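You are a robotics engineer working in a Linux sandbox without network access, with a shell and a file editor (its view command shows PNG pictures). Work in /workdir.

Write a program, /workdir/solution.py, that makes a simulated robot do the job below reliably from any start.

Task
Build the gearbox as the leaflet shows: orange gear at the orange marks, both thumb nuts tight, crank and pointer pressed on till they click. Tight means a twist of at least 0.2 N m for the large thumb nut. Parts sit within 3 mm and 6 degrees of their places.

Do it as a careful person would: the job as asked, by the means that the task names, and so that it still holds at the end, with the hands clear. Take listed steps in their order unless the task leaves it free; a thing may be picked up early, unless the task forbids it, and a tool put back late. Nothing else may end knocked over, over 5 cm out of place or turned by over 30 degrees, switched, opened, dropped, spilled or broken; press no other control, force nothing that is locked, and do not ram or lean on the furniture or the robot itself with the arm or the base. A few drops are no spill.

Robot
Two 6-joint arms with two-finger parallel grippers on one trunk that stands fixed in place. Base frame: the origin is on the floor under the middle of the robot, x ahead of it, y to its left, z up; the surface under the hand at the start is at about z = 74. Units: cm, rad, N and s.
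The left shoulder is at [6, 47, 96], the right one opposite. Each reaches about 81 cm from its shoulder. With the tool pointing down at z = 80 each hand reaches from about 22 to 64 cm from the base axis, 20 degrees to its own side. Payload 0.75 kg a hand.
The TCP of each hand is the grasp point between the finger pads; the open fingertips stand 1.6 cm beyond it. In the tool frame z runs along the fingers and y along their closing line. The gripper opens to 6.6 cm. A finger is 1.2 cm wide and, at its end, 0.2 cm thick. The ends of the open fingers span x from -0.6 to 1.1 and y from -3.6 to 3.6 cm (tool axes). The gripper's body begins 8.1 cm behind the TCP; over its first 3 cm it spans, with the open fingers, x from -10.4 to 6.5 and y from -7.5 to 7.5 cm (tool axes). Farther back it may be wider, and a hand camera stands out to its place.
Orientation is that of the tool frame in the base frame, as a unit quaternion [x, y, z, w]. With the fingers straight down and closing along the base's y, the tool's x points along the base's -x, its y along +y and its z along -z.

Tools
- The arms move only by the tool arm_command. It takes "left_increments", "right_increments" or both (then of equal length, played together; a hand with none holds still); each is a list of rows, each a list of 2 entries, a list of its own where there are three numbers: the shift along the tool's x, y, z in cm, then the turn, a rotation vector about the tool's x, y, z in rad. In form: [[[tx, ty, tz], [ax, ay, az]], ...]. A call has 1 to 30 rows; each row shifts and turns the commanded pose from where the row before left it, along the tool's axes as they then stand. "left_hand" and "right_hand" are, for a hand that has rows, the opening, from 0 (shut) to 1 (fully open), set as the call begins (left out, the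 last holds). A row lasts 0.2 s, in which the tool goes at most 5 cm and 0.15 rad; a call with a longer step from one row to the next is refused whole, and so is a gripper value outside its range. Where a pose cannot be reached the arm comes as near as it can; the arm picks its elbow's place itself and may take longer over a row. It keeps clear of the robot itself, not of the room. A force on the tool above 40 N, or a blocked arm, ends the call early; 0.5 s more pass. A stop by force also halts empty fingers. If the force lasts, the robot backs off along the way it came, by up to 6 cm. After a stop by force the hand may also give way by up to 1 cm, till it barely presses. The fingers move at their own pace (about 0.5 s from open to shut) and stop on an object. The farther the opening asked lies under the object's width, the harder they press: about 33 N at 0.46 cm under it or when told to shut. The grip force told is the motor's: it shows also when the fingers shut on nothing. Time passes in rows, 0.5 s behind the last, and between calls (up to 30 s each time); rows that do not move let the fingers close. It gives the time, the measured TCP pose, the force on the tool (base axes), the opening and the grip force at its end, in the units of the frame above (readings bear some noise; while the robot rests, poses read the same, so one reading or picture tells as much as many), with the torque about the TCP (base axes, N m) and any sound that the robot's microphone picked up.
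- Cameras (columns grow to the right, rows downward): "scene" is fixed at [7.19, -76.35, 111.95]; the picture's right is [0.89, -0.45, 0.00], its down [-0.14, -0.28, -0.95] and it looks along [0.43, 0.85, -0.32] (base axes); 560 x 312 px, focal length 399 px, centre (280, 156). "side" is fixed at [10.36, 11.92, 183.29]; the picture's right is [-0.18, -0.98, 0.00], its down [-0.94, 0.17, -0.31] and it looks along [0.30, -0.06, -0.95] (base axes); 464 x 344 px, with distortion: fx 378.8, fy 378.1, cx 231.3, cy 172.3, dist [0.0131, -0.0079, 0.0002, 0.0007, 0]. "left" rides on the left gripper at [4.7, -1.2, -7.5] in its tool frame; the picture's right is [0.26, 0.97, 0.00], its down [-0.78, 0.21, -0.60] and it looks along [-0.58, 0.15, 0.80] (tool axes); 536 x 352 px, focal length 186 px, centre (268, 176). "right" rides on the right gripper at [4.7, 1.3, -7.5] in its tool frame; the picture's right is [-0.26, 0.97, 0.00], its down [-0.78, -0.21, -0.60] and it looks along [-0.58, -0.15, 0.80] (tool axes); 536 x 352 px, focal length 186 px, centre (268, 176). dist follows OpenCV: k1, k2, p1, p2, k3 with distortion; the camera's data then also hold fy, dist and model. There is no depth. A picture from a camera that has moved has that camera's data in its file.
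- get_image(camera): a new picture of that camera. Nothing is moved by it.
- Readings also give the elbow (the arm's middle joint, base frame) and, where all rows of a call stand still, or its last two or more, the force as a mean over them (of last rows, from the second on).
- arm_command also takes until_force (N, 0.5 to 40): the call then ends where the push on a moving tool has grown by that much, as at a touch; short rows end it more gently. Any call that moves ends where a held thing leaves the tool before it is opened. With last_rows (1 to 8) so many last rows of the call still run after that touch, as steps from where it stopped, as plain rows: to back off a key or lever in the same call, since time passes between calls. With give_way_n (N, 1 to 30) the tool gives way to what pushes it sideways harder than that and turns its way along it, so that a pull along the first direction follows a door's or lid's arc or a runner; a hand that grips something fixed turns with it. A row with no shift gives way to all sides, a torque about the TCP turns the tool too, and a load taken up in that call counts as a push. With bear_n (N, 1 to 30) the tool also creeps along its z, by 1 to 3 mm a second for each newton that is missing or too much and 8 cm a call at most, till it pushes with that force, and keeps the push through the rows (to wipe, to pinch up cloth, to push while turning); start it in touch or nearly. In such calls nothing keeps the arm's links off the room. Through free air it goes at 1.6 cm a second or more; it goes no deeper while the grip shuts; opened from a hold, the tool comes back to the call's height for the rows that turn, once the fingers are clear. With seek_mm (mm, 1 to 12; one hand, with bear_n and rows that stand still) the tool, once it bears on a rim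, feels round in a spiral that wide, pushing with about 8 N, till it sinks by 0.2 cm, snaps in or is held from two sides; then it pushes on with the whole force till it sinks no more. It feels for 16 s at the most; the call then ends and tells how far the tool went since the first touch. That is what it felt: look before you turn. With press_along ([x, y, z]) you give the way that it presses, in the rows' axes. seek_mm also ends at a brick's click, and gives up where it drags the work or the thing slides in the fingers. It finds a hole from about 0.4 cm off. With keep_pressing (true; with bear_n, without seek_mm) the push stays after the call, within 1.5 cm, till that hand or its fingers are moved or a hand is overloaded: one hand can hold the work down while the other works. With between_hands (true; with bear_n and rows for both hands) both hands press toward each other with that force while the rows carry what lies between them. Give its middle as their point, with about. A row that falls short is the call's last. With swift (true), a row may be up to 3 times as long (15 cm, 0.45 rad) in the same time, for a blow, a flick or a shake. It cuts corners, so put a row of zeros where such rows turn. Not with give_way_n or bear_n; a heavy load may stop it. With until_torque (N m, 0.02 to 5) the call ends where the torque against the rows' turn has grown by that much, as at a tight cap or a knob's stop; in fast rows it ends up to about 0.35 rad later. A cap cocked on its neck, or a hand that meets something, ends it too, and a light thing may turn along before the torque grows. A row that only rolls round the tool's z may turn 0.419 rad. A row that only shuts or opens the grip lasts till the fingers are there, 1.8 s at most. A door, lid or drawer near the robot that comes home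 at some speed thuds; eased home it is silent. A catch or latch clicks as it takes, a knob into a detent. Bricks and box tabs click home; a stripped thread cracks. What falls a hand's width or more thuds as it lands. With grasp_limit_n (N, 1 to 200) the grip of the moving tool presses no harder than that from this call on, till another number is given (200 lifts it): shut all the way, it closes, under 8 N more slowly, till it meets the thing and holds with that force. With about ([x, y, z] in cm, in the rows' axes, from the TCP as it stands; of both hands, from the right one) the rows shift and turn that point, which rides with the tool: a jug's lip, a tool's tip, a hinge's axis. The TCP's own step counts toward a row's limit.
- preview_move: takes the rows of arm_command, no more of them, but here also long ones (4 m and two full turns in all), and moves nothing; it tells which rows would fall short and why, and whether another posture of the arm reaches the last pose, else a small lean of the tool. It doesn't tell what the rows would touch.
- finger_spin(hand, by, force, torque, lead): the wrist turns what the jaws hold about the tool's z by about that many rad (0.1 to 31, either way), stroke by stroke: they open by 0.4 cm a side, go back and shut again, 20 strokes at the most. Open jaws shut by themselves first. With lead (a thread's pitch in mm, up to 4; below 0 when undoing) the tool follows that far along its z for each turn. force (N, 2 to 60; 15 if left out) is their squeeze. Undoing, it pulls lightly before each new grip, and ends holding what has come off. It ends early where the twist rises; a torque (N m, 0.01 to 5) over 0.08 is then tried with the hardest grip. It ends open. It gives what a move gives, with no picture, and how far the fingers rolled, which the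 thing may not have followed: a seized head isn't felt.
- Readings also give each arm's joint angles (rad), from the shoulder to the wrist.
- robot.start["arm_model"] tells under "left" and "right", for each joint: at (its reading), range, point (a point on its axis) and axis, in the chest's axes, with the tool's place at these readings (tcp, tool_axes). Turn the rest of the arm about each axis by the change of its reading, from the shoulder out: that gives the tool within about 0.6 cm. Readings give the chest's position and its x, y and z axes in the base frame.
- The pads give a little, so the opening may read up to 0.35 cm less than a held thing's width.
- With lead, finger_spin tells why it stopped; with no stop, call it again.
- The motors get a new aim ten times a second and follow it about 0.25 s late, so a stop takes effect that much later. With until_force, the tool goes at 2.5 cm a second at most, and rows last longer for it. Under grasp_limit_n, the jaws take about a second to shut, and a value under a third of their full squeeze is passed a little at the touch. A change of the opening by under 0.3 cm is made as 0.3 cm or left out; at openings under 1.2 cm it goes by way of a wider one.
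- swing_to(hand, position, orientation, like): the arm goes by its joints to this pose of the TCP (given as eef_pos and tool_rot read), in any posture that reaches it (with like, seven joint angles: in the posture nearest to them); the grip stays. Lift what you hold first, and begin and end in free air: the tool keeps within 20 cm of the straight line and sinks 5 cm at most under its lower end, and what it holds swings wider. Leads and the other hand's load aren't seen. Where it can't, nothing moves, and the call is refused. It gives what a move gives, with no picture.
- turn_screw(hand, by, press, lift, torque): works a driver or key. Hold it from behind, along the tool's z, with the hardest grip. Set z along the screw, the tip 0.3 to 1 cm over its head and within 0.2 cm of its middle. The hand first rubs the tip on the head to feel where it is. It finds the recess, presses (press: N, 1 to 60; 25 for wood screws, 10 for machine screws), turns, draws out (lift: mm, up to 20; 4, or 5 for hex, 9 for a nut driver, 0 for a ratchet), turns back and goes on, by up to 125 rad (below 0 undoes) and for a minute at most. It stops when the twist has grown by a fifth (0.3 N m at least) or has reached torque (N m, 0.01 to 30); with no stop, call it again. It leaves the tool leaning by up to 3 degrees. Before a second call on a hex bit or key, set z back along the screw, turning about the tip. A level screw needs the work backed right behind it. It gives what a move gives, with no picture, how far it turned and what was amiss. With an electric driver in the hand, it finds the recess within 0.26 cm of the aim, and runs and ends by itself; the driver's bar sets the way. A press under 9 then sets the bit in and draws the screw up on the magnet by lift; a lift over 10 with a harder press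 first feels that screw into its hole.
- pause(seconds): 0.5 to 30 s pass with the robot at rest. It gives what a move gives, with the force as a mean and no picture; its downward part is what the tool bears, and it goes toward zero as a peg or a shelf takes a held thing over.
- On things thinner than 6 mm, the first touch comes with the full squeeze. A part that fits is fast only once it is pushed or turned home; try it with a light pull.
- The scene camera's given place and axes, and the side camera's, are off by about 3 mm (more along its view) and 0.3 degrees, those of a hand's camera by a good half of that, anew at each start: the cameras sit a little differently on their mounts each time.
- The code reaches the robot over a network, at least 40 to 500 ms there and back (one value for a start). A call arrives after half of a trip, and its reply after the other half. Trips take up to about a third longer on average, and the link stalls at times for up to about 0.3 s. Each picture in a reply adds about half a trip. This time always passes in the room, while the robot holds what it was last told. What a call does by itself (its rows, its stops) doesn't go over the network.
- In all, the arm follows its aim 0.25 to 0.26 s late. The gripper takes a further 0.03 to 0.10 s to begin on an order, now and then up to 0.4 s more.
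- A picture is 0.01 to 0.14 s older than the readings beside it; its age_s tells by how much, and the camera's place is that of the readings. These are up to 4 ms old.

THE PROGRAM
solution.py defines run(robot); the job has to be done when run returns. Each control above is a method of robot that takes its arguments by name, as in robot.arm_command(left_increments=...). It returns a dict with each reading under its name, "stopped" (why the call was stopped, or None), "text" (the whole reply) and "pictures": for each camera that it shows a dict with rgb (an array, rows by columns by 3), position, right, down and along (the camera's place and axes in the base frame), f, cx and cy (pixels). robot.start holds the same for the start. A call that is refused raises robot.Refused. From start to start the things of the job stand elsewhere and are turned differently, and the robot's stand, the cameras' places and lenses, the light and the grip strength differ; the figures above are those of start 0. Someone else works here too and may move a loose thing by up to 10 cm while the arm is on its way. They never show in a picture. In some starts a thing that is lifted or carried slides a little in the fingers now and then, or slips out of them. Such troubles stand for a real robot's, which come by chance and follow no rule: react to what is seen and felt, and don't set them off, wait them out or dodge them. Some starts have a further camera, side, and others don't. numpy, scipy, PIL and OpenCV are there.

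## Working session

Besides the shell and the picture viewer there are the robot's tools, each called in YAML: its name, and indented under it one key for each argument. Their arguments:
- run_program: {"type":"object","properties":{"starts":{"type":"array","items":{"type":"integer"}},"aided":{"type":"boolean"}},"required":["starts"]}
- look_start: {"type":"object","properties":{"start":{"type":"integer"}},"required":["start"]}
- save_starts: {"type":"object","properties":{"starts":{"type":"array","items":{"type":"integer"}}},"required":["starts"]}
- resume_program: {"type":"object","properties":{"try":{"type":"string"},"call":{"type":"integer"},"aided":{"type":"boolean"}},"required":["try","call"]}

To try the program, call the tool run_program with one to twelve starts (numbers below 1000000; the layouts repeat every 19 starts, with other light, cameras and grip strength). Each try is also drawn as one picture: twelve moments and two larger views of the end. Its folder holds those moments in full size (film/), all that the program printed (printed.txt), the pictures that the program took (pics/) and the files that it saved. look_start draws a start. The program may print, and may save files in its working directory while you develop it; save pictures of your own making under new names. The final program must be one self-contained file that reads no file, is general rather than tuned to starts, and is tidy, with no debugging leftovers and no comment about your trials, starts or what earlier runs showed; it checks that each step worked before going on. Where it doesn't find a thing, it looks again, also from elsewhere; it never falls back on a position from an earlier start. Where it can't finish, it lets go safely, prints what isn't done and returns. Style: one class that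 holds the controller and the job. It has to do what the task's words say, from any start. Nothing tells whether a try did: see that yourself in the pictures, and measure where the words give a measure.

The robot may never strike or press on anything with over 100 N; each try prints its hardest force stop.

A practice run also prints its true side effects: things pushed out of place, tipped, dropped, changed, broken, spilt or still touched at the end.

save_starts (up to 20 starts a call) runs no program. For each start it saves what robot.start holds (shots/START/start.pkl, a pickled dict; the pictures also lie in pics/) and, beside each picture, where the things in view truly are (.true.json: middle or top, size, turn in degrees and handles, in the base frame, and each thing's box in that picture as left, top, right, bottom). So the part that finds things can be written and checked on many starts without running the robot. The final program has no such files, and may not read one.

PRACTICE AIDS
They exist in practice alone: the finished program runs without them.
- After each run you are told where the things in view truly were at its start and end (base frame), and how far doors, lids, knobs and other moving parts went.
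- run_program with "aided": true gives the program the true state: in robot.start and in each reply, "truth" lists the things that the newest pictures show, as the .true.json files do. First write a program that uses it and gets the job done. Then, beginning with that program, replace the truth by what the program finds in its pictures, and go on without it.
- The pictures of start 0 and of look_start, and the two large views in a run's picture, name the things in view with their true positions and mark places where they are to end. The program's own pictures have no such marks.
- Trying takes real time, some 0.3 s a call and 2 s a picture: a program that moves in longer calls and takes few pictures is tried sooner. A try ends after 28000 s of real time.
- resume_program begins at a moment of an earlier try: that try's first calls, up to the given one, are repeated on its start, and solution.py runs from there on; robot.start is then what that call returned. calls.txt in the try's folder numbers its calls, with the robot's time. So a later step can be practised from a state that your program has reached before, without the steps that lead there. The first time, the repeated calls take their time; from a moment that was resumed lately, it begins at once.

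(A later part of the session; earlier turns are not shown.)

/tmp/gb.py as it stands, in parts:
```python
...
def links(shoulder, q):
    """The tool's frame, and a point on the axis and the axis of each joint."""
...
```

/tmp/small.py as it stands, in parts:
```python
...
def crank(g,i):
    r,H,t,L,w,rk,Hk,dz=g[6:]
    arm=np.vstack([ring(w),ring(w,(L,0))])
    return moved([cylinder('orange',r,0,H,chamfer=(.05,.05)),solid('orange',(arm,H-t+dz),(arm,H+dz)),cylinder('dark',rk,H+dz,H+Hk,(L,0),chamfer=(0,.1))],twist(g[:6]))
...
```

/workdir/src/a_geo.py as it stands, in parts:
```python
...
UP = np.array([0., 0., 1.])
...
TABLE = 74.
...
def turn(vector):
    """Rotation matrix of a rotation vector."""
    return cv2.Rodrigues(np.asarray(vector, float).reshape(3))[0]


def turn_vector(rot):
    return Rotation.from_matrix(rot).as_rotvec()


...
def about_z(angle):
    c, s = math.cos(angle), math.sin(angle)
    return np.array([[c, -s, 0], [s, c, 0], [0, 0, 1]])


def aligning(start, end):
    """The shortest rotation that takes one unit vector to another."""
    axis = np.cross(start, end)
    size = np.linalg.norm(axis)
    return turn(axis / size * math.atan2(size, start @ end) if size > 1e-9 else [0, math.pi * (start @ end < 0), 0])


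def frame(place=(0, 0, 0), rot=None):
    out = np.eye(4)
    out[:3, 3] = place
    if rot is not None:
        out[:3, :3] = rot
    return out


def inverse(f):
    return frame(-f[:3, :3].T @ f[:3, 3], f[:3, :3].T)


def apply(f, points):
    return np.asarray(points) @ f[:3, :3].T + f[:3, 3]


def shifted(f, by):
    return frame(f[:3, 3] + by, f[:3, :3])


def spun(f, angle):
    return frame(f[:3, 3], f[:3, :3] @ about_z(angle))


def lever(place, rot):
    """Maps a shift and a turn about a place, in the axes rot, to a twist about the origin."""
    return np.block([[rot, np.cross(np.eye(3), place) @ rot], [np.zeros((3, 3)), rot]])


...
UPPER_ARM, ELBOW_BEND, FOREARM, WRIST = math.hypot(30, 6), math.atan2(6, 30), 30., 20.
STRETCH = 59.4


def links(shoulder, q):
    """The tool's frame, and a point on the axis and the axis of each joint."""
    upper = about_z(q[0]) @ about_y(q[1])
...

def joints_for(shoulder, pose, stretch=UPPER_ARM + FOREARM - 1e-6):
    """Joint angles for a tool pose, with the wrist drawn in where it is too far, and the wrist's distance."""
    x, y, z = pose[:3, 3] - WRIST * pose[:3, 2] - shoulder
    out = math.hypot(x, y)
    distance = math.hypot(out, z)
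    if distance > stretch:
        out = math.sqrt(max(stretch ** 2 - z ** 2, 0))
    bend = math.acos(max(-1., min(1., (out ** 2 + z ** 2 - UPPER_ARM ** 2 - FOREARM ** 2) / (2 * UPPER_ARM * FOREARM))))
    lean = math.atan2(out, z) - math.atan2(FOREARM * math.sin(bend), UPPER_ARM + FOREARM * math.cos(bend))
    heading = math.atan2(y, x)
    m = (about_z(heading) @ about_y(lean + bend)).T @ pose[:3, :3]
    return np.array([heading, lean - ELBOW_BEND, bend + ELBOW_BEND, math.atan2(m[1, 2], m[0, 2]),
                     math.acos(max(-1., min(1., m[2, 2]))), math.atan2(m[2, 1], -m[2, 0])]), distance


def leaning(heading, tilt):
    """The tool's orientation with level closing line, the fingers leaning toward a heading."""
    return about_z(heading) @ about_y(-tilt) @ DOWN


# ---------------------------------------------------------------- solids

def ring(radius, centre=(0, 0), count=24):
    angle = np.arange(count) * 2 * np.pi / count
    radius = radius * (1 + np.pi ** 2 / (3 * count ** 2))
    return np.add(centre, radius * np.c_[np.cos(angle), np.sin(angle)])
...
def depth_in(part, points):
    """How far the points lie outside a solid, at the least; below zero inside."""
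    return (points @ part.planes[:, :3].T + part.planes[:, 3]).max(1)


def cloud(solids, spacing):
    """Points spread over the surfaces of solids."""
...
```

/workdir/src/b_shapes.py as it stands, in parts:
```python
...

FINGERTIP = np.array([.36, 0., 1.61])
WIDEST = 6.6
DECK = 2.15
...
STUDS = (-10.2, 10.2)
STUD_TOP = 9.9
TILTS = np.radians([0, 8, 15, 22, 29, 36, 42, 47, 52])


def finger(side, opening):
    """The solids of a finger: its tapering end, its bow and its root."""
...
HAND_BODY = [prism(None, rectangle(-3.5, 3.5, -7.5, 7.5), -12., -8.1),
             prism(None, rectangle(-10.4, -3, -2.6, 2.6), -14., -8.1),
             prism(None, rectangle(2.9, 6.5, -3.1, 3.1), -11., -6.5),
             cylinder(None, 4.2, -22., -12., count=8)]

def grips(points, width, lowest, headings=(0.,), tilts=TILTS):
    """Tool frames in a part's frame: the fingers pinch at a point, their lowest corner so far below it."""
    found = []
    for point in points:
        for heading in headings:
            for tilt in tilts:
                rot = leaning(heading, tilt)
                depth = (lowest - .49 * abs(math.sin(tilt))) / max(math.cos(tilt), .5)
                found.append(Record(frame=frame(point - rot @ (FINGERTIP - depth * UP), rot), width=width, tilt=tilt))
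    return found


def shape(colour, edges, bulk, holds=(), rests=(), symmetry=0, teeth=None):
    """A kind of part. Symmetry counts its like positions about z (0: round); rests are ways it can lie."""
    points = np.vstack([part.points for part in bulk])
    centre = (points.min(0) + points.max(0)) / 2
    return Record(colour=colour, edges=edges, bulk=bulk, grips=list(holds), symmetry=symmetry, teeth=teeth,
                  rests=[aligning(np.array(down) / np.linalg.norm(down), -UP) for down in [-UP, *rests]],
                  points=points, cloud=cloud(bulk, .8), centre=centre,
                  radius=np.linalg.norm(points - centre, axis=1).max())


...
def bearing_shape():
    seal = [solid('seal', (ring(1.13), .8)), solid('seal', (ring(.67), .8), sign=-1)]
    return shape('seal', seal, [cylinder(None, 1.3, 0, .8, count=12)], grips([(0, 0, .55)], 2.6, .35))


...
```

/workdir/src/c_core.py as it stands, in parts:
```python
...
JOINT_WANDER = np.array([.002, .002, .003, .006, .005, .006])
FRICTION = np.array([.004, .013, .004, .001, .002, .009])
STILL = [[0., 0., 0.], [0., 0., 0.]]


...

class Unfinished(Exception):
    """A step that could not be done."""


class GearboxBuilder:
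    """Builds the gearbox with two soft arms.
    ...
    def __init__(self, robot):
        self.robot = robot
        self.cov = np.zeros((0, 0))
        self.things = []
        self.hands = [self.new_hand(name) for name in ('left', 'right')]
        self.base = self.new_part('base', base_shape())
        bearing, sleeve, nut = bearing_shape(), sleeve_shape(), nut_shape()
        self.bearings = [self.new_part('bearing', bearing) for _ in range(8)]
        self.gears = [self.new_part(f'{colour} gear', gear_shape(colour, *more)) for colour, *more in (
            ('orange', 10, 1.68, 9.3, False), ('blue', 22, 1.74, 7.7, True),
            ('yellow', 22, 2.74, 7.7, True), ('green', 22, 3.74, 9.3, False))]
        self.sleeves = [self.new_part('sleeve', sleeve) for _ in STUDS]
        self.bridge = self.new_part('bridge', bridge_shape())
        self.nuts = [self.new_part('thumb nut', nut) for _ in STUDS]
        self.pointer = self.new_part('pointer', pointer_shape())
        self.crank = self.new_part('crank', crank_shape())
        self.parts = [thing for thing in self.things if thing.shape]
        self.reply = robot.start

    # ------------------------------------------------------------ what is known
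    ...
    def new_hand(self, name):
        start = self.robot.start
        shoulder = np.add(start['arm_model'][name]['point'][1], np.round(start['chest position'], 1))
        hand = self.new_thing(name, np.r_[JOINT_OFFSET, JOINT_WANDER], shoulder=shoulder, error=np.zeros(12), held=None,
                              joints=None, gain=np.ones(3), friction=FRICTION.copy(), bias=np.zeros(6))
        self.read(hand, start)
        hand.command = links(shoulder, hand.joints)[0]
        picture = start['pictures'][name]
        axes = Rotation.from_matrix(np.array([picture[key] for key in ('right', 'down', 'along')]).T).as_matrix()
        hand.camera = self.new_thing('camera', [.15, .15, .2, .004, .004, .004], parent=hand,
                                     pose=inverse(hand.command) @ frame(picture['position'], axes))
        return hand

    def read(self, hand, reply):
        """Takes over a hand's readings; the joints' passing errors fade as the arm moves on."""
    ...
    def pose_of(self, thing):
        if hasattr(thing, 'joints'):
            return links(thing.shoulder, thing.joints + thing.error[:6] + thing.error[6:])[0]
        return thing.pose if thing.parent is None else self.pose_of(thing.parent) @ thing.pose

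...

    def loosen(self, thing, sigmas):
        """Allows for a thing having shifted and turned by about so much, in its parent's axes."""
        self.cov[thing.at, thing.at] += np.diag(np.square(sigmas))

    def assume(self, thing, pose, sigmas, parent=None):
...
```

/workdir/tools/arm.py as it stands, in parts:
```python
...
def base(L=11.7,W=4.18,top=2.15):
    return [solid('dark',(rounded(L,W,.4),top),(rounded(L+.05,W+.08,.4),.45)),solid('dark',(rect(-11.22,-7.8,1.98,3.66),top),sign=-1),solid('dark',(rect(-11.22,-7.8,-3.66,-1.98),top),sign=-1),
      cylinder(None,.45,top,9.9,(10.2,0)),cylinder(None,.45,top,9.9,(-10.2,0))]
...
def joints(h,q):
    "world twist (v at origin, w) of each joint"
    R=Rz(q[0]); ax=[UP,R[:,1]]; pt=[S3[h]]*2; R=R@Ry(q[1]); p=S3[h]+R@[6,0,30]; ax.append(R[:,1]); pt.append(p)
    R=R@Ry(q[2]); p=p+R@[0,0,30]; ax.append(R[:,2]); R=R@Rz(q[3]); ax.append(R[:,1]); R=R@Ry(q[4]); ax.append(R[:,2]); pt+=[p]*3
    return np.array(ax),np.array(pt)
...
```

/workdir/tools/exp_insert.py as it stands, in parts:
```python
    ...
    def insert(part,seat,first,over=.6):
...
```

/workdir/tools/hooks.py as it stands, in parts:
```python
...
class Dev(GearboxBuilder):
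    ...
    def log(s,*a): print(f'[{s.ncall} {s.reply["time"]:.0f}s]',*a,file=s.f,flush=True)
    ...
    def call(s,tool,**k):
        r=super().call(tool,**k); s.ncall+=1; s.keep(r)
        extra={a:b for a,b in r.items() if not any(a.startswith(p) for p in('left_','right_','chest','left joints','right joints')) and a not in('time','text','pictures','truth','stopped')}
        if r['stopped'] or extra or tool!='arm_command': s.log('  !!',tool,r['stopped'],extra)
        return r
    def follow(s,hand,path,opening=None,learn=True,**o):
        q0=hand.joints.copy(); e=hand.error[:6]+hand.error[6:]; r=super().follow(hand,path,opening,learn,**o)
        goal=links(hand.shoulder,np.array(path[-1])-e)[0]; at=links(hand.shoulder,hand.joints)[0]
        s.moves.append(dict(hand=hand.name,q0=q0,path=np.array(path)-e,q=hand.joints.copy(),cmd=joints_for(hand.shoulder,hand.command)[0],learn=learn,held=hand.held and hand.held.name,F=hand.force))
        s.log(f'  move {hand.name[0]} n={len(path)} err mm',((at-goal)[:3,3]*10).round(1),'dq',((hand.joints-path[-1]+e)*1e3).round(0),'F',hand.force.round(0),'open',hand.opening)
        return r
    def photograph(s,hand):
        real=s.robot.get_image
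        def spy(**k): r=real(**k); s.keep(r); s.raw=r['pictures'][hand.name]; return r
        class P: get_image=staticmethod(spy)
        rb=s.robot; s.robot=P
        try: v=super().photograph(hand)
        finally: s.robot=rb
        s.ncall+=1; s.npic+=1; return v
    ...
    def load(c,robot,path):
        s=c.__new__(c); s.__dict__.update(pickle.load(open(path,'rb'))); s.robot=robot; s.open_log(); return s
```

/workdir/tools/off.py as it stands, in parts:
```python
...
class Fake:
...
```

View /workdir/view/a.png

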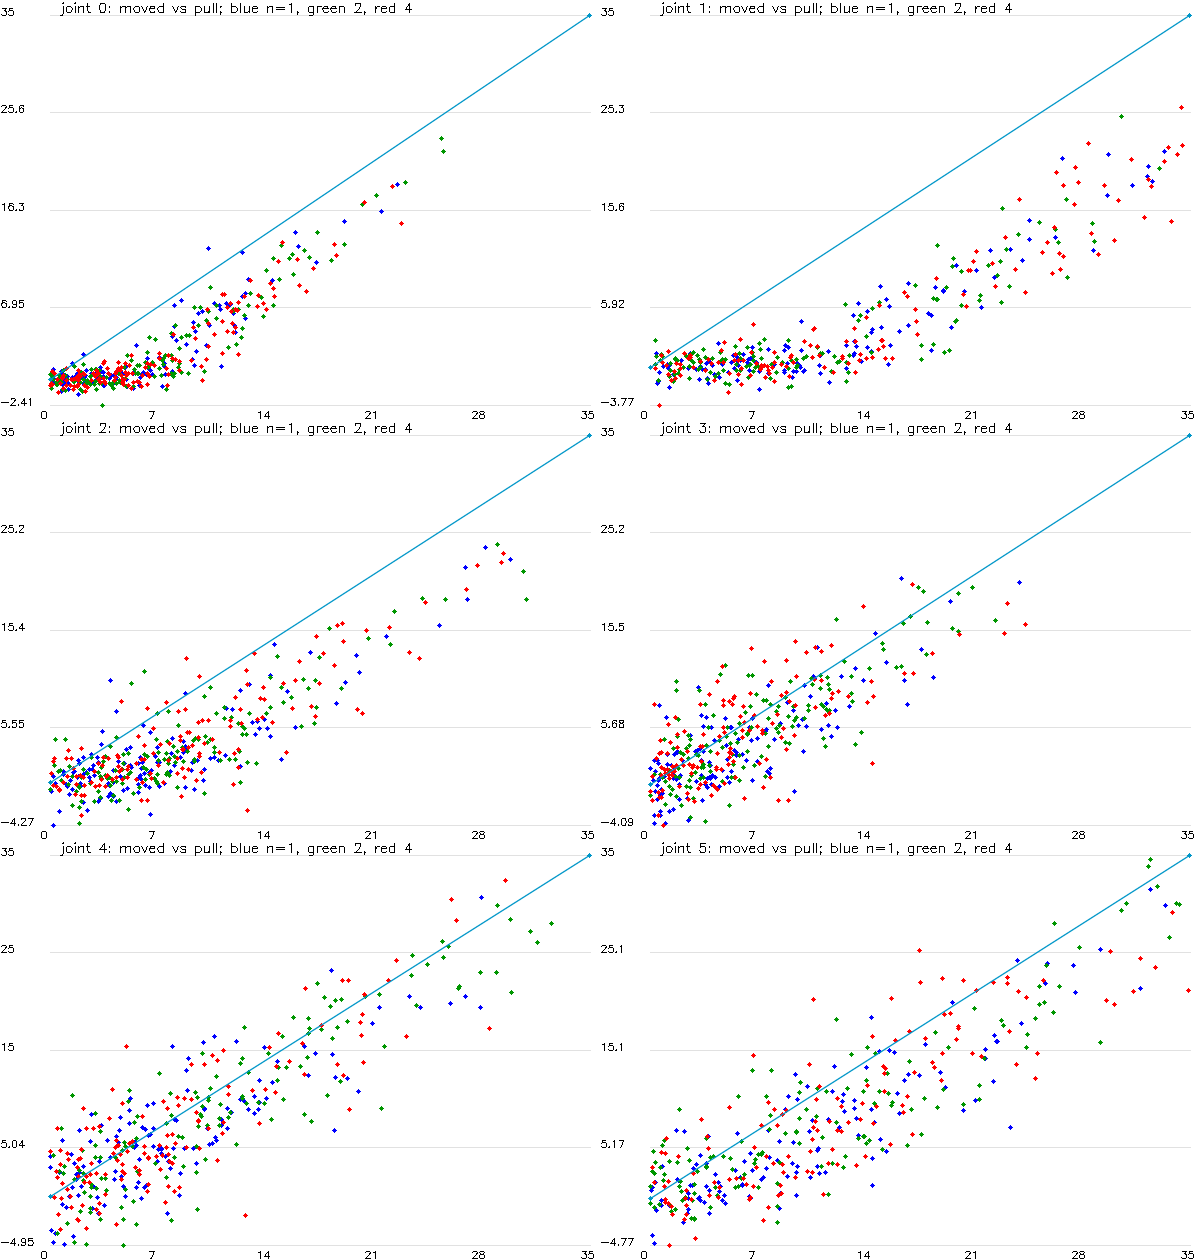

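```bash
cd /workdir; cat > /tmp/a.py <<'E'
import sys; sys.path.insert(0,'/workdir/tools')
from hooks import *
from scipy.optimize import least_squares
SH={'left':np.array([6,47,96.]),'right':np.array([6,-47,96.])}
def J(h,q):
    T,P,A=links(SH[h],q); return T,np.c_[np.cross(A,T[:3,3]-P)/100,A].T
for run in ('008_start9','008_start5'):
  D=pickle.load(open(f'/workdir/runs/{run}/id.pkl','rb'))
  for h in SH:
    sets=[[dict(d[h],n=d['n']) for d in D[p*36+1:p*36+36]] for p in range(4)]
    tau=np.array([[J(h,s['q'])[1].T@np.r_[s['F'],s['T']] for s in S] for S in sets]); e=np.array([[s['q']-s['c'] for s in S] for S in sets])
    t0=tau-tau.mean(1,keepdims=True); e0=e-e.mean(1,keepdims=True)
    K=(t0*e0).sum((0,1))/(e0*e0).sum((0,1))
    print(run,h,'K',K.round(1),'corr',((t0*e0).sum((0,1))/np.sqrt((e0*e0).sum((0,1))*(t0*t0).sum((0,1)))).round(2),'mean tau',tau.mean((0,1)).round(2))
    res=np.zeros((4,35,6)); par=[]
    for j in range(6):
        def f(x):
            o=[]
            for k,S in enumerate(sets):
                pull=np.array([s['c'][j]+x[k]-s['q0'][j] for s in S]); d=abs(x[4+k if j==1 else 4])
                o.append(np.array([s['q'][j]-s['q0'][j] for s in S])-np.sign(pull)*np.maximum(abs(pull)-d,0)*(1-x[8])-x[8]*pull)
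            return np.concatenate(o)*1e3
        r=least_squares(f,np.r_[e[:,:,j].mean(1),[.005]*4,.1],loss='soft_l1',x_scale=.001); res[:,:,j]=r.fun.reshape(4,35); par.append(r.x)
        print('   j',j,'bias',r.x[:4]*1e3,'d',(r.x[4:8] if j==1 else r.x[4:5])*1e3,'leak',r.x[8].round(2),'rms',r.fun.std().round(1),'ac',np.corrcoef(r.fun[1:],r.fun[:-1])[0,1].round(2))
    C=np.array([[J(h,s['q'])[1]@res[k,i] for i,s in enumerate(S)] for k,S in enumerate(sets)])
    print('   cart rms mm/mrad',C.std((0,1)).round(2)); 
print(np.corrcoef(res.reshape(-1,6).T).round(2))
E
python /tmp/a.py
```

```text
008_start9 left K [11.7 25.9 84.2  6.2  6.1  4.2] corr [0.25 0.59 0.76 0.22 0.06 0.61] mean tau [-0.05  0.17  0.04 -0.01 -0.04  0.  ]
   j 0 bias [ 0.523  0.785 -0.123  0.19 ] d [5.964] leak 0.03 rms 1.2 ac -0.07
   j 1 bias [ 8.916 18.782 20.435 19.084] d [ 8.136 12.568 15.516 13.621] leak 0.06 rms 1.4 ac -0.1
   j 2 bias [11.591  9.556  9.581  9.787] d [8.951] leak 0.26 rms 1.9 ac -0.15
   j 3 bias [ 0.784  0.524  1.257 -1.264] d [4.56] leak 0.54 rms 3.0 ac -0.02
   j 4 bias [-0.012  0.84   1.987  1.969] d [9.667] leak 0.76 rms 3.2 ac -0.18
   j 5 bias [-1.628  1.288  0.904  1.091] d [6.257] leak 0.19 rms 3.7 ac -0.05
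   cart rms mm/mrad [0.51 0.54 0.63 2.67 2.64 2.68]
008_start9 right K [12.7 30.2 96.7  0.5 19.9  3.2] corr [0.21 0.56 0.83 0.02 0.17 0.55] mean tau [ 0.01  0.13  0.06  0.01 -0.01  0.  ]
   j 0 bias [ 1.194 -0.194 -0.079  1.061] d [5.575] leak 0.05 rms 1.1 ac 0.02
   j 1 bias [12.669 19.276 21.924 20.028] d [ 9.324 13.006 14.035 13.128] leak 0.05 rms 1.4 ac -0.09
   j 2 bias [11.656  9.462  9.438  9.192] d [9.161] leak 0.17 rms 1.9 ac -0.08
   j 3 bias [-0.103 -0.784 -0.785  2.103] d [2.818] leak 0.3 rms 2.5 ac -0.11
   j 4 bias [-2.785  0.149  1.646  1.66 ] d [1.47] leak 0.11 rms 3.3 ac 0.15
   j 5 bias [ 1.06  -0.526  0.044  1.068] d [8.425] leak 0.41 rms 3.4 ac 0.04
   cart rms mm/mrad [0.52 0.54 0.64 2.66 2.73 2.62]
008_start5 left K [17.4 29.3 78.5  3.   9.8  2.5] corr [0.34 0.61 0.65 0.1  0.1  0.41] mean tau [-0.02  0.14 -0.03 -0.01 -0.07 -0.  ]
   j 0 bias [ 0.104  1.233 -0.991 -0.101] d [6.258] leak 0.05 rms 1.4 ac -0.04
   j 1 bias [11.664 18.768 19.063 17.849] d [ 8.103 13.361 14.411 14.573] leak 0.08 rms 2.0 ac 0.05
   j 2 bias [ 9.09   8.986 11.364 10.067] d [12.319] leak 0.35 rms 2.5 ac 0.02
   j 3 bias [0.695 0.13  1.318 0.203] d [17.713] leak 0.78 rms 3.0 ac -0.07
   j 4 bias [0.306 1.094 0.494 1.342] d [27.391] leak 0.86 rms 3.4 ac 0.02
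   j 5 bias [-1.283  0.474 -1.181  0.06 ] d [8.228] leak 0.43 rms 4.1 ac -0.01
   cart rms mm/mrad [0.62 0.61 0.95 2.65 3.01 2.94]
008_start5 right K [21.1 25.2 84.   5.7 12.7  3.9] corr [0.3  0.57 0.71 0.18 0.12 0.54] mean tau [-0.    0.13  0.05 -0.   -0.02 -0.  ]
   j 0 bias [ 0.726 -0.503  0.602  1.346] d [5.452] leak 0.17 rms 1.4 ac 0.01
   j 1 bias [12.479 18.002 22.959 18.386] d [ 8.817 12.355 13.495 14.793] leak 0.07 rms 1.7 ac 0.03
   j 2 bias [10.567 11.013  9.139  7.241] d [7.788] leak 0.2 rms 2.7 ac 0.09
   j 3 bias [ 0.153 -0.06   0.161  2.46 ] d [10.225] leak 0.7 rms 2.6 ac -0.12
   j 4 bias [-2.415  0.224  1.366  3.275] d [12.858] leak 0.78 rms 3.3 ac -0.04
   j 5 bias [ 0.906 -1.486  0.977  0.968] d [7.453] leak 0.35 rms 3.5 ac -0.0
   cart rms mm/mrad [0.61 0.64 0.77 2.59 2.65 2.51]
[[ 1.    0.04 -0.03 -0.45  0.04  0.5 ]
 [ 0.04  1.   -0.45 -0.04  0.32  0.17]
 [-0.03 -0.45  1.   -0.16 -0.59  0.03]
 [-0.45 -0.04 -0.16  1.    0.1  -0.62]
 [ 0.04  0.32 -0.59  0.1   1.   -0.05]
 [ 0.5   0.17  0.03 -0.62 -0.05  1.  ]]
```

```bash
cd /workdir; cat > /tmp/a.py <<'E'
import sys; sys.path.insert(0,'/workdir/tools')
from hooks import *
from scipy.optimize import least_squares
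SH={'left':np.array([6,47,96.]),'right':np.array([6,-47,96.])}
K=np.array([43,265,227,10.4,37,10.4])*100
R=[]
for run in ('008_start9','008_start5'):
  D=pickle.load(open(f'/workdir/runs/{run}/id.pkl','rb'))
  for h in SH:
    for p in range(5):
        if p==4 and run.endswith('5') and h=='left': continue
        for d in D[p*36+1:p*36+36]:
            s=d[h]; T,P,A=links(SH[h],s['q']); 
            pts=[P[2],P[3],T[:3,3]]
            G=np.array([[np.cross(UP,pt-P[j])@A[j]*(k>=first) for k,pt in enumerate(pts)] for j,first in enumerate((3,0,1,2,2,3))])/K[:,None]
            R.append((G,s['q0'],s['c'],s['q']))
G,q0,c,q=[np.array(x) for x in zip(*R)]
def f(x):
    sag=G@x[:3]; d=abs(x[3:9])*1e-3+x[9]*abs(sag); pull=c+sag-q0
    soft=1.5e-3
    mv=np.sign(pull)*soft*(np.logaddexp(0,(abs(pull)-d)/soft)-np.logaddexp(0,-d/soft))
    return ((q-q0-mv)*1e3/[1.2,1.5,2,3,3,3.5]).ravel()
r=least_squares(f,[3,3,3,5,4,3,1,1,4,.4],loss='soft_l1'); print(r.x, r.fun.reshape(-1,6).std(0))
print(r.fun.reshape(-1,35,6).mean(1).round(1))
E
python /tmp/a.py
```

```text
[7.41  8.011 0.504 5.597 4.421 2.668 1.359 1.005 4.717 0.428] [1.208 1.25  1.232 0.966 1.159 1.063]
[[ 0.2 -0.4  0.2  0.2 -0.  -0.3]
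 [ 0.2  0.4 -0.4  0.1  0.1  0.1]
 [-0.1 -0.  -0.2  0.3  0.3 -0. ]
 [ 0.1 -0.1  0.1  0.1  0.3  0.1]
 [-0.5 -0.5  0.   0.2 -0.1 -0.2]
 [ 0.5  0.9  0.3  0.  -0.8  0.2]
 [-0.   0.1 -0.4 -0.4  0.1 -0.1]
 [-0.   0.2 -0.4 -0.1  0.5  0.1]
 [ 0.3  0.2 -0.2 -0.2  0.2 -0.1]
 [ 0.1 -0.1 -0.  -0.2 -0.2  0.4]
 [-0.   0.3 -0.2  0.3  0.  -0.2]
 [ 0.5  0.1 -0.6 -0.   0.2  0.2]
 [-0.3 -0.7  0.2  0.5  0.1 -0.3]
 [-0.  -0.5  0.4  0.3  0.2 -0.2]
 [ 0.5  1.1  0.1  0.  -0.8  0.3]
 [-0.2 -0.3 -0.2 -0.1 -0.1 -0.2]
 [ 0.2  0.4 -0.3  0.2  0.1  0.1]
 [ 0.7 -0.2 -0.4  0.1  0.6  0.1]
 [ 0.2  0.2 -0.2  0.2 -0.4  0.1]]
```

```bash
cd /workdir && python - <<'E'
import re
s=open('src/a_geo.py').read()
a=s.index('def joints_for('); b=s.index('def leaning(')
s=s[:a]+'''def joints_for(shoulder, pose, stretch=UPPER_ARM + FOREARM - 1e-6):
    """Joint angles for one or many tool poses, with the wrist drawn in where it is too far, and the wrist's distance."""
    x, y, z = np.moveaxis(pose[..., :3, 3] - WRIST * pose[..., :3, 2] - shoulder, -1, 0)
    distance = np.sqrt(x ** 2 + y ** 2 + z ** 2)
    drawn = np.minimum(distance, stretch)
    bend = np.arccos(np.clip((drawn ** 2 - UPPER_ARM ** 2 - FOREARM ** 2) / (2 * UPPER_ARM * FOREARM), -1, 1))
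    lean = np.arccos(np.clip(z / drawn, -1, 1)) - np.arctan2(FOREARM * np.sin(bend), UPPER_ARM + FOREARM * np.cos(bend))
    heading = np.arctan2(y, x)
    c, s, cos, sin = (f(angle)[..., None] for angle in (heading, lean + bend) for f in (np.cos, np.sin))
    outward, across = c * pose[..., 0, :3] + s * pose[..., 1, :3], c * pose[..., 1, :3] - s * pose[..., 0, :3]
    under, along = cos * outward - sin * pose[..., 2, :3], sin * outward + cos * pose[..., 2, :3]
    return np.stack([heading, lean - ELBOW_BEND, bend + ELBOW_BEND, np.arctan2(across[..., 2], under[..., 2]),
                     np.arccos(np.clip(along[..., 2], -1, 1)), np.arctan2(along[..., 1], -along[..., 0])], -1), distance


def sag(shoulder, q, push):
    """How far the arm's weight and a push of the fingertips bend each joint away from its command."""
    tool, points, axes = links(shoulder, q)
    torque = np.zeros((6, 3))
    for point, force, carriers in ((points[2], -7.4 * UP, 2), (points[3], -8 * UP, 3), (apply(tool, FINGERTIP), -.5 * UP - push, 6)):
        torque[:carriers] += np.cross(point - points[:carriers], force)
    return (torque * axes).sum(1) / STIFFNESS


'''+s[b:]
s=s.replace("STRETCH = 59.4\n","STRETCH = 59.4\nSTIFFNESS = np.array([4300., 26500., 22700., 1040., 3700., 1040.])\nFRICTION, LOAD_FRICTION = np.array([5.6, 4.4, 2.7, 1.4, 1., 4.7]) / 1000, .43\nFINGERTIP = np.array([.36, 0., 1.61])\n")
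open('src/a_geo.py','w').write(s)
s=open('src/b_shapes.py').read()
s=s.replace("FINGERTIP = np.array([.36, 0., 1.61])\n","")
s=s.replace("grips([(0, 0, .55)], 2.6, .35)","grips([(0, 0, .6)], 2.6, .3)")
s=s.replace("cloud=cloud(bulk, .8), centre","cloud=cloud(bulk, spacing), centre").replace("symmetry=0, teeth=None):","symmetry=0, teeth=None, spacing=.8):")
open('src/b_shapes.py','w').write(s)
s=open('src/c_core.py').read()
s=s.replace("FRICTION = np.array([.004, .013, .004, .001, .002, .009])\nSTILL = [[0., 0., 0.], [0., 0., 0.]]\n","NO_PUSH = np.zeros(3)\n")
s=s.replace("joints=None, gain=np.ones(3), friction=FRICTION.copy(), bias=np.zeros(6))","joints=None, gain=np.ones(3), bias=np.zeros(6), synced=False, parked=False)")
s=s.replace('''    def loosen(self, thing, sigmas):
        """Allows for a thing having shifted and turned by about so much, in its parent's axes."""
        self.cov[thing.at, thing.at] += np.diag(np.square(sigmas))
''','''    def loosen(self, thing, sigmas, about=None):
        """Allows for a thing having shifted, and turned about a point, by about so much, in its parent's frame."""
        spread = lever(np.zeros(3) if about is None else about - thing.pose[:3, 3], np.eye(3)) * sigmas
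        self.cov[thing.at, thing.at] += spread @ spread.T
''')
s=s.replace('''        self.reply = robot.start
''','''        self.leaflet = None
        self.spots = []
        self.reply = robot.start
''')
open('src/c_core.py','w').write(s)
E
cat > src/d_motion.py <<'E'

    # ------------------------------------------------------------ moving

    def call(self, tool, **arguments):
        self.reply = getattr(self.robot, tool)(**arguments)
        for hand in self.hands:
            self.read(hand, self.reply)
        return self.reply

    def sync(self, hand):
        """Sets the commanded pose outright, in free air, so that it is known again."""
        try:
            reply = self.call('swing_to', hand=hand.name, position=hand.command[:3, 3].tolist(),
                              orientation=Rotation.from_matrix(hand.command[:3, :3]).as_quat().tolist(),
                              like=list(self.reply[f'{hand.name}_joint angles']))
            hand.synced = not reply['stopped']
        except self.robot.Refused:
            hand.synced = False

    def send(self, hand, poses, opening=None, **options):
        """Plays the poses as the hand's commands, one row each. True if the call ran to its end."""
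        rows = []
        for pose in poses:
            step = inverse(hand.command) @ pose
            vector = turn_vector(step[:3, :3])
            count = int(max(np.linalg.norm(step[:3, 3]) / 4.8, np.linalg.norm(vector) / .145)) + 1
            rows += [[(turn(-vector * k / count) @ step[:3, 3] / count).tolist(), (vector / count).tolist()]
                     for k in range(count)]
            hand.command = pose
        if opening is not None:
            options[f'{hand.name}_hand'] = min(1., opening / WIDEST)
        hand.parked = False
        for first in range(0, len(rows), 30):
            reply = self.call('arm_command', **{f'{hand.name}_increments': rows[first:first + 30]}, **options)
            if reply['stopped'] or 'out of reach' in reply['text']:
                hand.command, hand.synced = links(hand.shoulder, hand.joints)[0], False
                return False
        return True

    def follow(self, hand, path, opening=None, push=NO_PUSH, free=False, **options):
        """Leads the joints along true joint angles, each command ahead by its joint's sag and friction.

        A push (N) builds up along the path. From moves through free air, what the model of the joints misses is learnt.
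        """
        path = np.array(path) - hand.error[:6] - hand.error[6:]
        mark, way, poses = hand.joints.copy(), np.zeros(6), []
        for row, q in enumerate(path):
            moved = np.abs(q - mark) > 7e-4
            way[moved], mark[moved] = np.sign(q - mark)[moved], q[moved]
            bend = sag(hand.shoulder, q, push * (row + 1) / len(path))
            poses.append(links(hand.shoulder, q - bend - hand.bias + way * (FRICTION + LOAD_FRICTION * np.abs(bend)))[0])
        done = self.send(hand, poses, opening, **options)
        if done and free and hand.synced:
            hand.bias += .06 * np.clip(hand.joints - path[-1], -.005, .005) * np.abs(way)
        return done

    def line(self, hand, start, goal, speed, about=np.zeros(3)):
        """Joint angles, one set a row, that take a point on the tool straight from one pose to another."""
        vector = turn_vector(goal[:3, :3] @ start[:3, :3].T)
        first, last = apply(start, about), apply(goal, about)
        count = int(max(np.linalg.norm(last - first), 18 * np.linalg.norm(vector)) / (.2 * speed) * 1.3) + 2
        poses = []
        for share in np.sin(np.arange(1, count + 1) / count * np.pi / 2):
            rot = turn(vector * share) @ start[:3, :3]
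            poses.append(frame(first + share * (last - first) - rot @ about, rot))
        return list(joints_for(hand.shoulder, np.array(poses), STRETCH + .6)[0])

    def move(self, hand, goal, speed=5., **options):
        return self.follow(hand, self.line(hand, self.pose_of(hand), goal, speed), **options)

    def rise(self, hand, height, speed=4.):
        return self.move(hand, shifted(self.pose_of(hand), height * UP), speed)

    def set_jaws(self, hand, opening, **options):
        self.send(hand, [hand.command], opening, **options)

    def clear_pose(self, hand, pose):
        """The pose, raised over all that stands on the table and drawn back from the leaflet."""
        points = np.vstack([FINGERTIP] + [part.points for part in HAND_BODY[:3]])
        if hand.held:
            points = np.vstack([points, apply(hand.held.pose, hand.held.shape.points)])
        floor = TABLE + (15. if self.crank.fitted else 12.8)
        pose = shifted(pose, UP * max(0, floor - apply(pose, points)[:, 2].min()))
        if self.leaflet is not None:
            along, up, out = apply(inverse(self.leaflet) @ pose, points).T
            beside = np.maximum(np.abs(along) - LEAFLET[0] / 2 - 2, 0) + np.maximum(up - LEAFLET[1] - 2, 0)
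            pose = shifted(pose, self.leaflet[:3, 2] * max(0, (3 - 2 * beside - out).max()))
        return pose

    def travel(self, hand, goal, opening=None):
        """Goes up, across and down to the goal, with the other arm out of the way."""
        for other in self.hands:
            if other is not hand and not other.parked and hand.joints is not None and abs(goal[1, 3]) < 40:
                self.park(other)
        start = self.pose_of(hand)
        top, end = self.clear_pose(hand, start), self.clear_pose(hand, goal)
        path = self.line(hand, start, shifted(start, UP * (top[2, 3] - start[2, 3])), 12.) if top[2, 3] > start[2, 3] + .1 else []
        if not hand.synced:
            if path and not self.follow(hand, path):
                return False
            path = []
            self.sync(hand)
        first, last = (joints_for(hand.shoulder, pose, STRETCH)[0] for pose in (top, end))
        count = int(np.max(np.abs(last - first) / [.06, .07, .09, .11, .11, .13]) * 1.2) + 2
        for share in np.arange(1, count + 1) / count:
            pose = links(hand.shoulder, first + (last - first) * (share - .4 * np.sin(2 * np.pi * share) / np.pi))[0]
            path.append(joints_for(hand.shoulder, self.clear_pose(hand, pose), STRETCH)[0])
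        return self.follow(hand, path + self.line(hand, end, goal, 10.), opening, free=True)

    def park(self, hand):
        side = np.sign(hand.shoulder[1])
        hand.parked = self.travel(hand, frame([hand.shoulder[0] + 24, side * 44, TABLE + 24], leaning(-.15 * side, 0)))

    def viewing(self, hand, target, distance, heading=0., tilt=0.):
        """A tool pose that has the target in the clear part of the picture, from a heading beside the arm's own."""
        x, y = (target - hand.shoulder)[:2]
        for lean in np.arange(tilt, 1., .05):
            rot = leaning(math.atan2(y, x) + heading, lean)
            sight = rot @ hand.camera.pose[:3, :3] @ [0, -.4, .92]
            pose = frame(target - distance * sight - rot @ hand.camera.pose[:3, 3], rot)
            if joints_for(hand.shoulder, pose)[1] < STRETCH - 1:
                break
        return pose
E
python - <<'E'
s=open('/workdir/src/d_motion.py').read()
s=s.replace("if other is not hand and not other.parked and hand.joints is not None and abs(goal[1, 3]) < 40:","if other is not hand and not other.parked and abs(goal[1, 3]) < 40:")
open('/workdir/src/d_motion.py','w').write(s)
s=open('/workdir/src/b_shapes.py').read()
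s=s.replace("STUD_TOP = 9.9\n","STUD_TOP = 9.9\nLEAFLET = 42., 29.7\n")
open('/workdir/src/b_shapes.py','w').write(s)
E
cat > src/f_plan.py <<'E'

    # ------------------------------------------------------------ planning

    def obstacles(self, without=None):
        found = [apply(self.pose_of(part), part.shape.cloud) for part in self.parts
                 if part.pose is not None and part is not without and not any(part is hand.held for hand in self.hands)]
        if self.leaflet is not None:
            sheet = np.mgrid[-LEAFLET[0] / 2 - 1:LEAFLET[0] / 2 + 1.1:2, 0:LEAFLET[1] + 1.5:2, 1:2].reshape(3, -1).T
            found.append(apply(self.leaflet, sheet))
        return np.vstack(found)

    def posture_cost(self, hand, poses):
        """How awkward tool poses, and those just above them, are for an arm; infinite out of reach."""
        cost = 3 * np.arccos(np.clip(-poses[..., 2, 2], -1, 1)) ** 2
        for lift in (0, 2.5):
            q, distance = joints_for(hand.shoulder - lift * UP, poses)
            _, lean, _, roll, pitch, twist = np.moveaxis(q, -1, 0)
            fine = (24 < distance) & (distance < STRETCH) & (.32 < pitch) & (pitch < 2.05) & (np.abs(roll) < 2.5)
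            fine &= (np.abs(twist) < 2.85) & (lean < 1.15)
            cost = cost + np.where(fine, .06 * np.maximum(distance - 56, 0) ** 2 + .06 * twist ** 2 + .15 * roll ** 2
                                   + 3 * np.maximum(.65 - pitch, 0) ** 2, np.inf)
        corners = np.vstack([part.points for part in HAND_BODY[:3]])
        lowest = (poses[..., 2, :3] @ corners.T).min(-1) + poses[..., 2, 3]
        return np.where(lowest > TABLE + .5, cost, np.inf)

    def contact_cost(self, pose, opening, points):
        """How near the hand comes to the table and to the points; infinite if it touches."""
        points = apply(inverse(pose), points[np.linalg.norm(points - pose[:3, 3], axis=1) < 24])
        fingers = finger(-1, opening) + finger(1, opening)
        cost = 0.
        for part in fingers + HAND_BODY:
            fine = part is fingers[0] or part is fingers[3]
            gap = apply(pose, part.points)[:, 2].min() - TABLE + .3 * fine
            if len(points):
                gap = min(gap, depth_in(part, points).min())
            gap = gap * 4 + .3 if fine else gap
            if gap < .5:
                return np.inf
            cost += max(0, 2 - gap) ** 2
        return cost

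    def best_pose(self, costs, poses, opening, points):
        """The whole cost and the number of the best of the tool poses, whose postures cost so much."""
        best = np.inf, None
        for number in np.argsort(costs):
            if costs[number] >= best[0]:
                break
            cost = costs[number] + self.contact_cost(poses[number], opening, points)
            if cost < best[0]:
                best = cost, number
        return best

    def alike(self, part, pose):
        """The poses in which a part lies just as in this one."""
        count = part.shape.symmetry or 24
        return np.array([spun(pose, 2 * np.pi * k / count) for k in range(count)])

    def resting(self, part, rot, spot, level=TABLE):
        return frame(np.r_[spot[:2] - (rot @ part.shape.centre)[:2], level - (part.shape.points @ rot[2]).min()], rot)

    def stopovers(self, part):
        """Poses in which the part could be set down on the bare table to be gripped anew."""
        others = self.obstacles(part)[:, :2]
        found = []
        for spot in self.spots:
            for rest in part.shape.stable:
                headings = 1 if rest[2, 2] > .99 and not part.shape.symmetry else 12
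                for heading in 2 * np.pi * np.arange(headings) / headings:
                    pose = self.resting(part, about_z(heading) @ rest, spot)
                    own = apply(pose, part.shape.cloud[::5])[:, :2]
                    near = others[np.linalg.norm(others - spot, axis=1) < part.shape.radius + 3]
                    if self.on_bare_table(own) and (not len(near) or np.linalg.norm(own[:, None] - near, axis=2).min() > 2.5):
                        found.append(self.alike(part, pose))
        return found

    def plan(self, part, targets, hands=None):
        """The first grip on the cheapest way to one of the targets, straight or by way of the table."""
        options = [(hand, grip) for hand in hands or self.hands for grip in part.shape.grips]
        places = [self.alike(part, self.pose_of(part)), np.array(targets)]
        points = self.obstacles(part)
        postures, exact, cost = {}, {}, np.zeros((len(options), 0))
        for more in (False, True):
            places += self.stopovers(part) if more else []
            for place in range(cost.shape[1], len(places)):
                for hand in hands or self.hands:
                    mine = [k for k, option in enumerate(options) if option[0] is hand]
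                    tools = places[place][None] @ np.array([options[k][1].frame for k in mine])[:, None]
                    postures.update({(k, place): row for k, row in zip(mine, self.posture_cost(hand, tools))})
                cost = np.c_[cost, [postures[k, place].min() + options[k][1].cost / 2 for k in range(len(options))]]
            while True:
                total, way = cheapest_way(cost, part.shape.regrip)
                unsure = [edge for edge in way if edge not in exact]
                if not unsure:
                    break
                for k, place in unsure:
                    grip = options[k][1]
                    value, exact[k, place] = self.best_pose(postures[k, place], places[place] @ grip.frame, grip.width + .9, points)
                    cost[k, place] = value + grip.cost / 2
            if total < part.shape.regrip + .5:
                break
        if not way:
            return None
        (k, _), (_, place) = way[:2]
        hand, grip = options[k]
        return Record(cost=total, hand=hand, grip=grip, take=places[0][exact[k, 0]] @ grip.frame, final=place == 1,
                      target=places[place][exact[k, place]], put=places[place][exact[k, place]] @ grip.frame)
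E
python - <<'E'
s=open('/workdir/src/c_core.py').read()
s=s.replace('''class Unfinished(''','''def cheapest_way(cost, regrip):
    """The cost and the (grip, place) pairs of the cheapest way from place 0 to place 1, in up to four grips."""
    reached, steps, best = np.r_[0, np.full(cost.shape[1] - 1, np.inf)], [], (np.inf, [])
    for count in range(4):
        taken = reached + cost
        put = taken.min(1)[:, None] + cost + regrip * (count > 0)
        steps.append((taken.argmin(1), put.argmin(0)))
        reached = put.min(0)
        if reached[1] < best[0]:
            way, place = [], 1
            for source, by in reversed(steps):
                way = [(by[place], source[by[place]]), (by[place], place)] + way
                place = source[by[place]]
            best = reached[1], way
        reached[:2] = np.inf
    return best


class Unfinished(''')
open('/workdir/src/c_core.py','w').write(s)
s=open('/workdir/src/b_shapes.py').read()
s=s.replace("def grips(points, width, lowest, headings=(0.,), tilts=TILTS):","def grips(points, width, lowest, headings=(0.,), tilts=TILTS, cost=0.):")
s=s.replace("width=width, tilt=tilt))","width=width, tilt=tilt, cost=cost))")
s=s.replace("teeth=None, spacing=.8):","teeth=None, stable=(0,), regrip=2.5):").replace("cloud(bulk, spacing)","cloud(bulk, .8)")
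s=s.replace('''    return Record(colour=colour, edges=edges, bulk=bulk, grips=list(holds), symmetry=symmetry, teeth=teeth,
                  rests=[aligning(np.array(down) / np.linalg.norm(down), -UP) for down in [-UP, *rests]],
''','''    rests = [aligning(np.array(down) / np.linalg.norm(down), -UP) for down in [-UP, *rests]]
    return Record(colour=colour, edges=edges, bulk=bulk, grips=list(holds), symmetry=symmetry, teeth=teeth,
                  rests=rests, stable=[rests[k] for k in stable], regrip=regrip,
''')
open('/workdir/src/b_shapes.py','w').write(s)
s=open('/workdir/tools/hooks.py').read()
a=s.index("    def follow("); b=s.index("    def photograph(")
s=s[:a]+'''    def follow(s,hand,path,opening=None,**o):
        e=hand.error[:6]+hand.error[6:]; r=super().follow(hand,path,opening,**o)
        goal=links(hand.shoulder,np.array(path[-1])-e)[0]; at=links(hand.shoulder,hand.joints)[0]
        extra=''
        if hand.held and s.base.pose is not None:
            B=inverse(s.pose_of(s.base))@s.pose_of(hand.held); extra=f'part {B[:3,3].round(2)} {B[:2,2].round(2)}'
        s.log(f'  move {hand.name[0]} n={len(path)} err',((at-goal)[:3,3]*10).round(1),'F',hand.force.round(0),'push',np.linalg.norm(o.get('push',0)),extra)
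        return r
'''+s[b:]
s=s.replace("'truth','stopped')}","'truth','stopped','stops so far') and len(a)<36}")
s=s.replace("if r['stopped'] or extra or tool!='arm_command':","if r['stopped'] or extra or 'out of reach' in r['text'] or tool not in('arm_command','swing_to'):").replace("s.log('  !!',tool,r['stopped'],extra)","s.log('  !!',tool,r['stopped'],extra,'OUT OF REACH'*('out of reach' in r['text']))")
open('/workdir/tools/hooks.py','w').write(s)
E
cat > solution.py <<'E'
import sys; sys.path.insert(0,'/workdir/tools')
from hooks import *
def run(robot):
    b=Dev(robot); out=[]; T=list(robot.start['truth'])
    def shot(h,tag):
        v=b.photograph(h); out.append(dict(tag=tag,hand=h.name,reply={k:x for k,x in b.reply.items() if k not in('pictures','text','truth')},pic=b.raw)); return v
    for h in b.hands: b.park(h); shot(h,'park')
    for h,pts in zip(b.hands,([(30,48,-.2),(55,50,.1),(52,16,.1),(30,14,-.2)],[(32,-36,-.2),(52,-32,.1),(50,-8,.1),(30,-6,-.2)])):
        for x,y,t in pts:
            b.travel(h,b.viewing(h,np.array([x,y,TABLE]),28.,0.,t)); shot(h,'survey')
        b.park(h)
    P=b.other('scene'); pickle.dump(dict(start={k:x for k,x in robot.start.items()},shots=out,scene=P),open('survey.pkl','wb'))
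E
python - <<'E'
import sys; sys.path.insert(0,'/workdir/tools')
from hooks import *
st=pickle.load(open('/workdir/shots/5/start.pkl','rb')); b=GearboxBuilder(Fake(st))
for h,pts in zip(b.hands,([(30,48,-.2),(55,50,.1),(52,16,.1),(30,14,-.2)],[(32,-36,-.2),(52,-32,.1),(50,-8,.1),(30,-6,-.2)])):
    print(h.joints,st[h.name+'_joint angles'],sag(h.shoulder,h.joints,np.zeros(3))*1e3)
    for x,y,t in pts:
        p=b.viewing(h,np.array([x,y,TABLE]),28.,0.,t); print(p[:3,3],joints_for(h.shoulder,p),b.posture_cost(h,p))
E
```

```text
[-1.065  0.361  1.078  0.     1.723 -1.061] [1.065, 0.363, 0.0, 1.079, 0.002, 1.723, 1.061] [ 0.    19.251 11.123  0.15  -0.084 -0.003]
[32.481 47.699 93.854] (array([ 0.028, -0.086,  2.103, -0.003,  1.324, -0.012]), np.float64(35.11014558915302)) 0.12002076812441088
[51.521 49.382 93.696] (array([ 0.052,  0.315,  1.563,  0.001,  1.164, -0.01 ]), np.float64(47.00421084620802)) 0.030011300891815935
[48.863 17.627 93.696] (array([-0.601,  0.533,  1.211,  0.001,  1.297, -0.008]), np.float64(52.97295573180088)) 0.030008345400114534
[31.124 11.768 93.854] (array([-0.951,  0.437,  1.376, -0.002,  1.529, -0.008]), np.float64(50.36765450147444)) 0.1200092672461303
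[0.379 0.112 1.481 0.002 1.569 0.375] [0.379, 0.113, 0.0, 1.482, 0.002, 1.569, 0.375] [ 0.    15.194 11.213 -0.082 -0.106  0.001]
[ 34.038 -34.698  93.657] (array([0.412, 0.043, 1.955, 0.002, 1.343, 0.011]), np.float64(38.65750238558981)) 0.12001632278047167
[ 48.517 -32.709  93.484] (array([ 0.325,  0.294,  1.602, -0.001,  1.145,  0.01 ]), np.float64(46.24912763802599)) 0.030011829740528642
[ 47.088 -10.039  93.484] (array([ 0.733,  0.672,  0.978, -0.001,  1.392,  0.008]), np.float64(56.0344547300707)) 0.07442740932509583
[30.855 -3.738 93.657] (array([1.049, 0.7  , 0.931, 0.002, 1.71 , 0.008]), np.float64(56.56418597234755)) 0.2527728621932731
```

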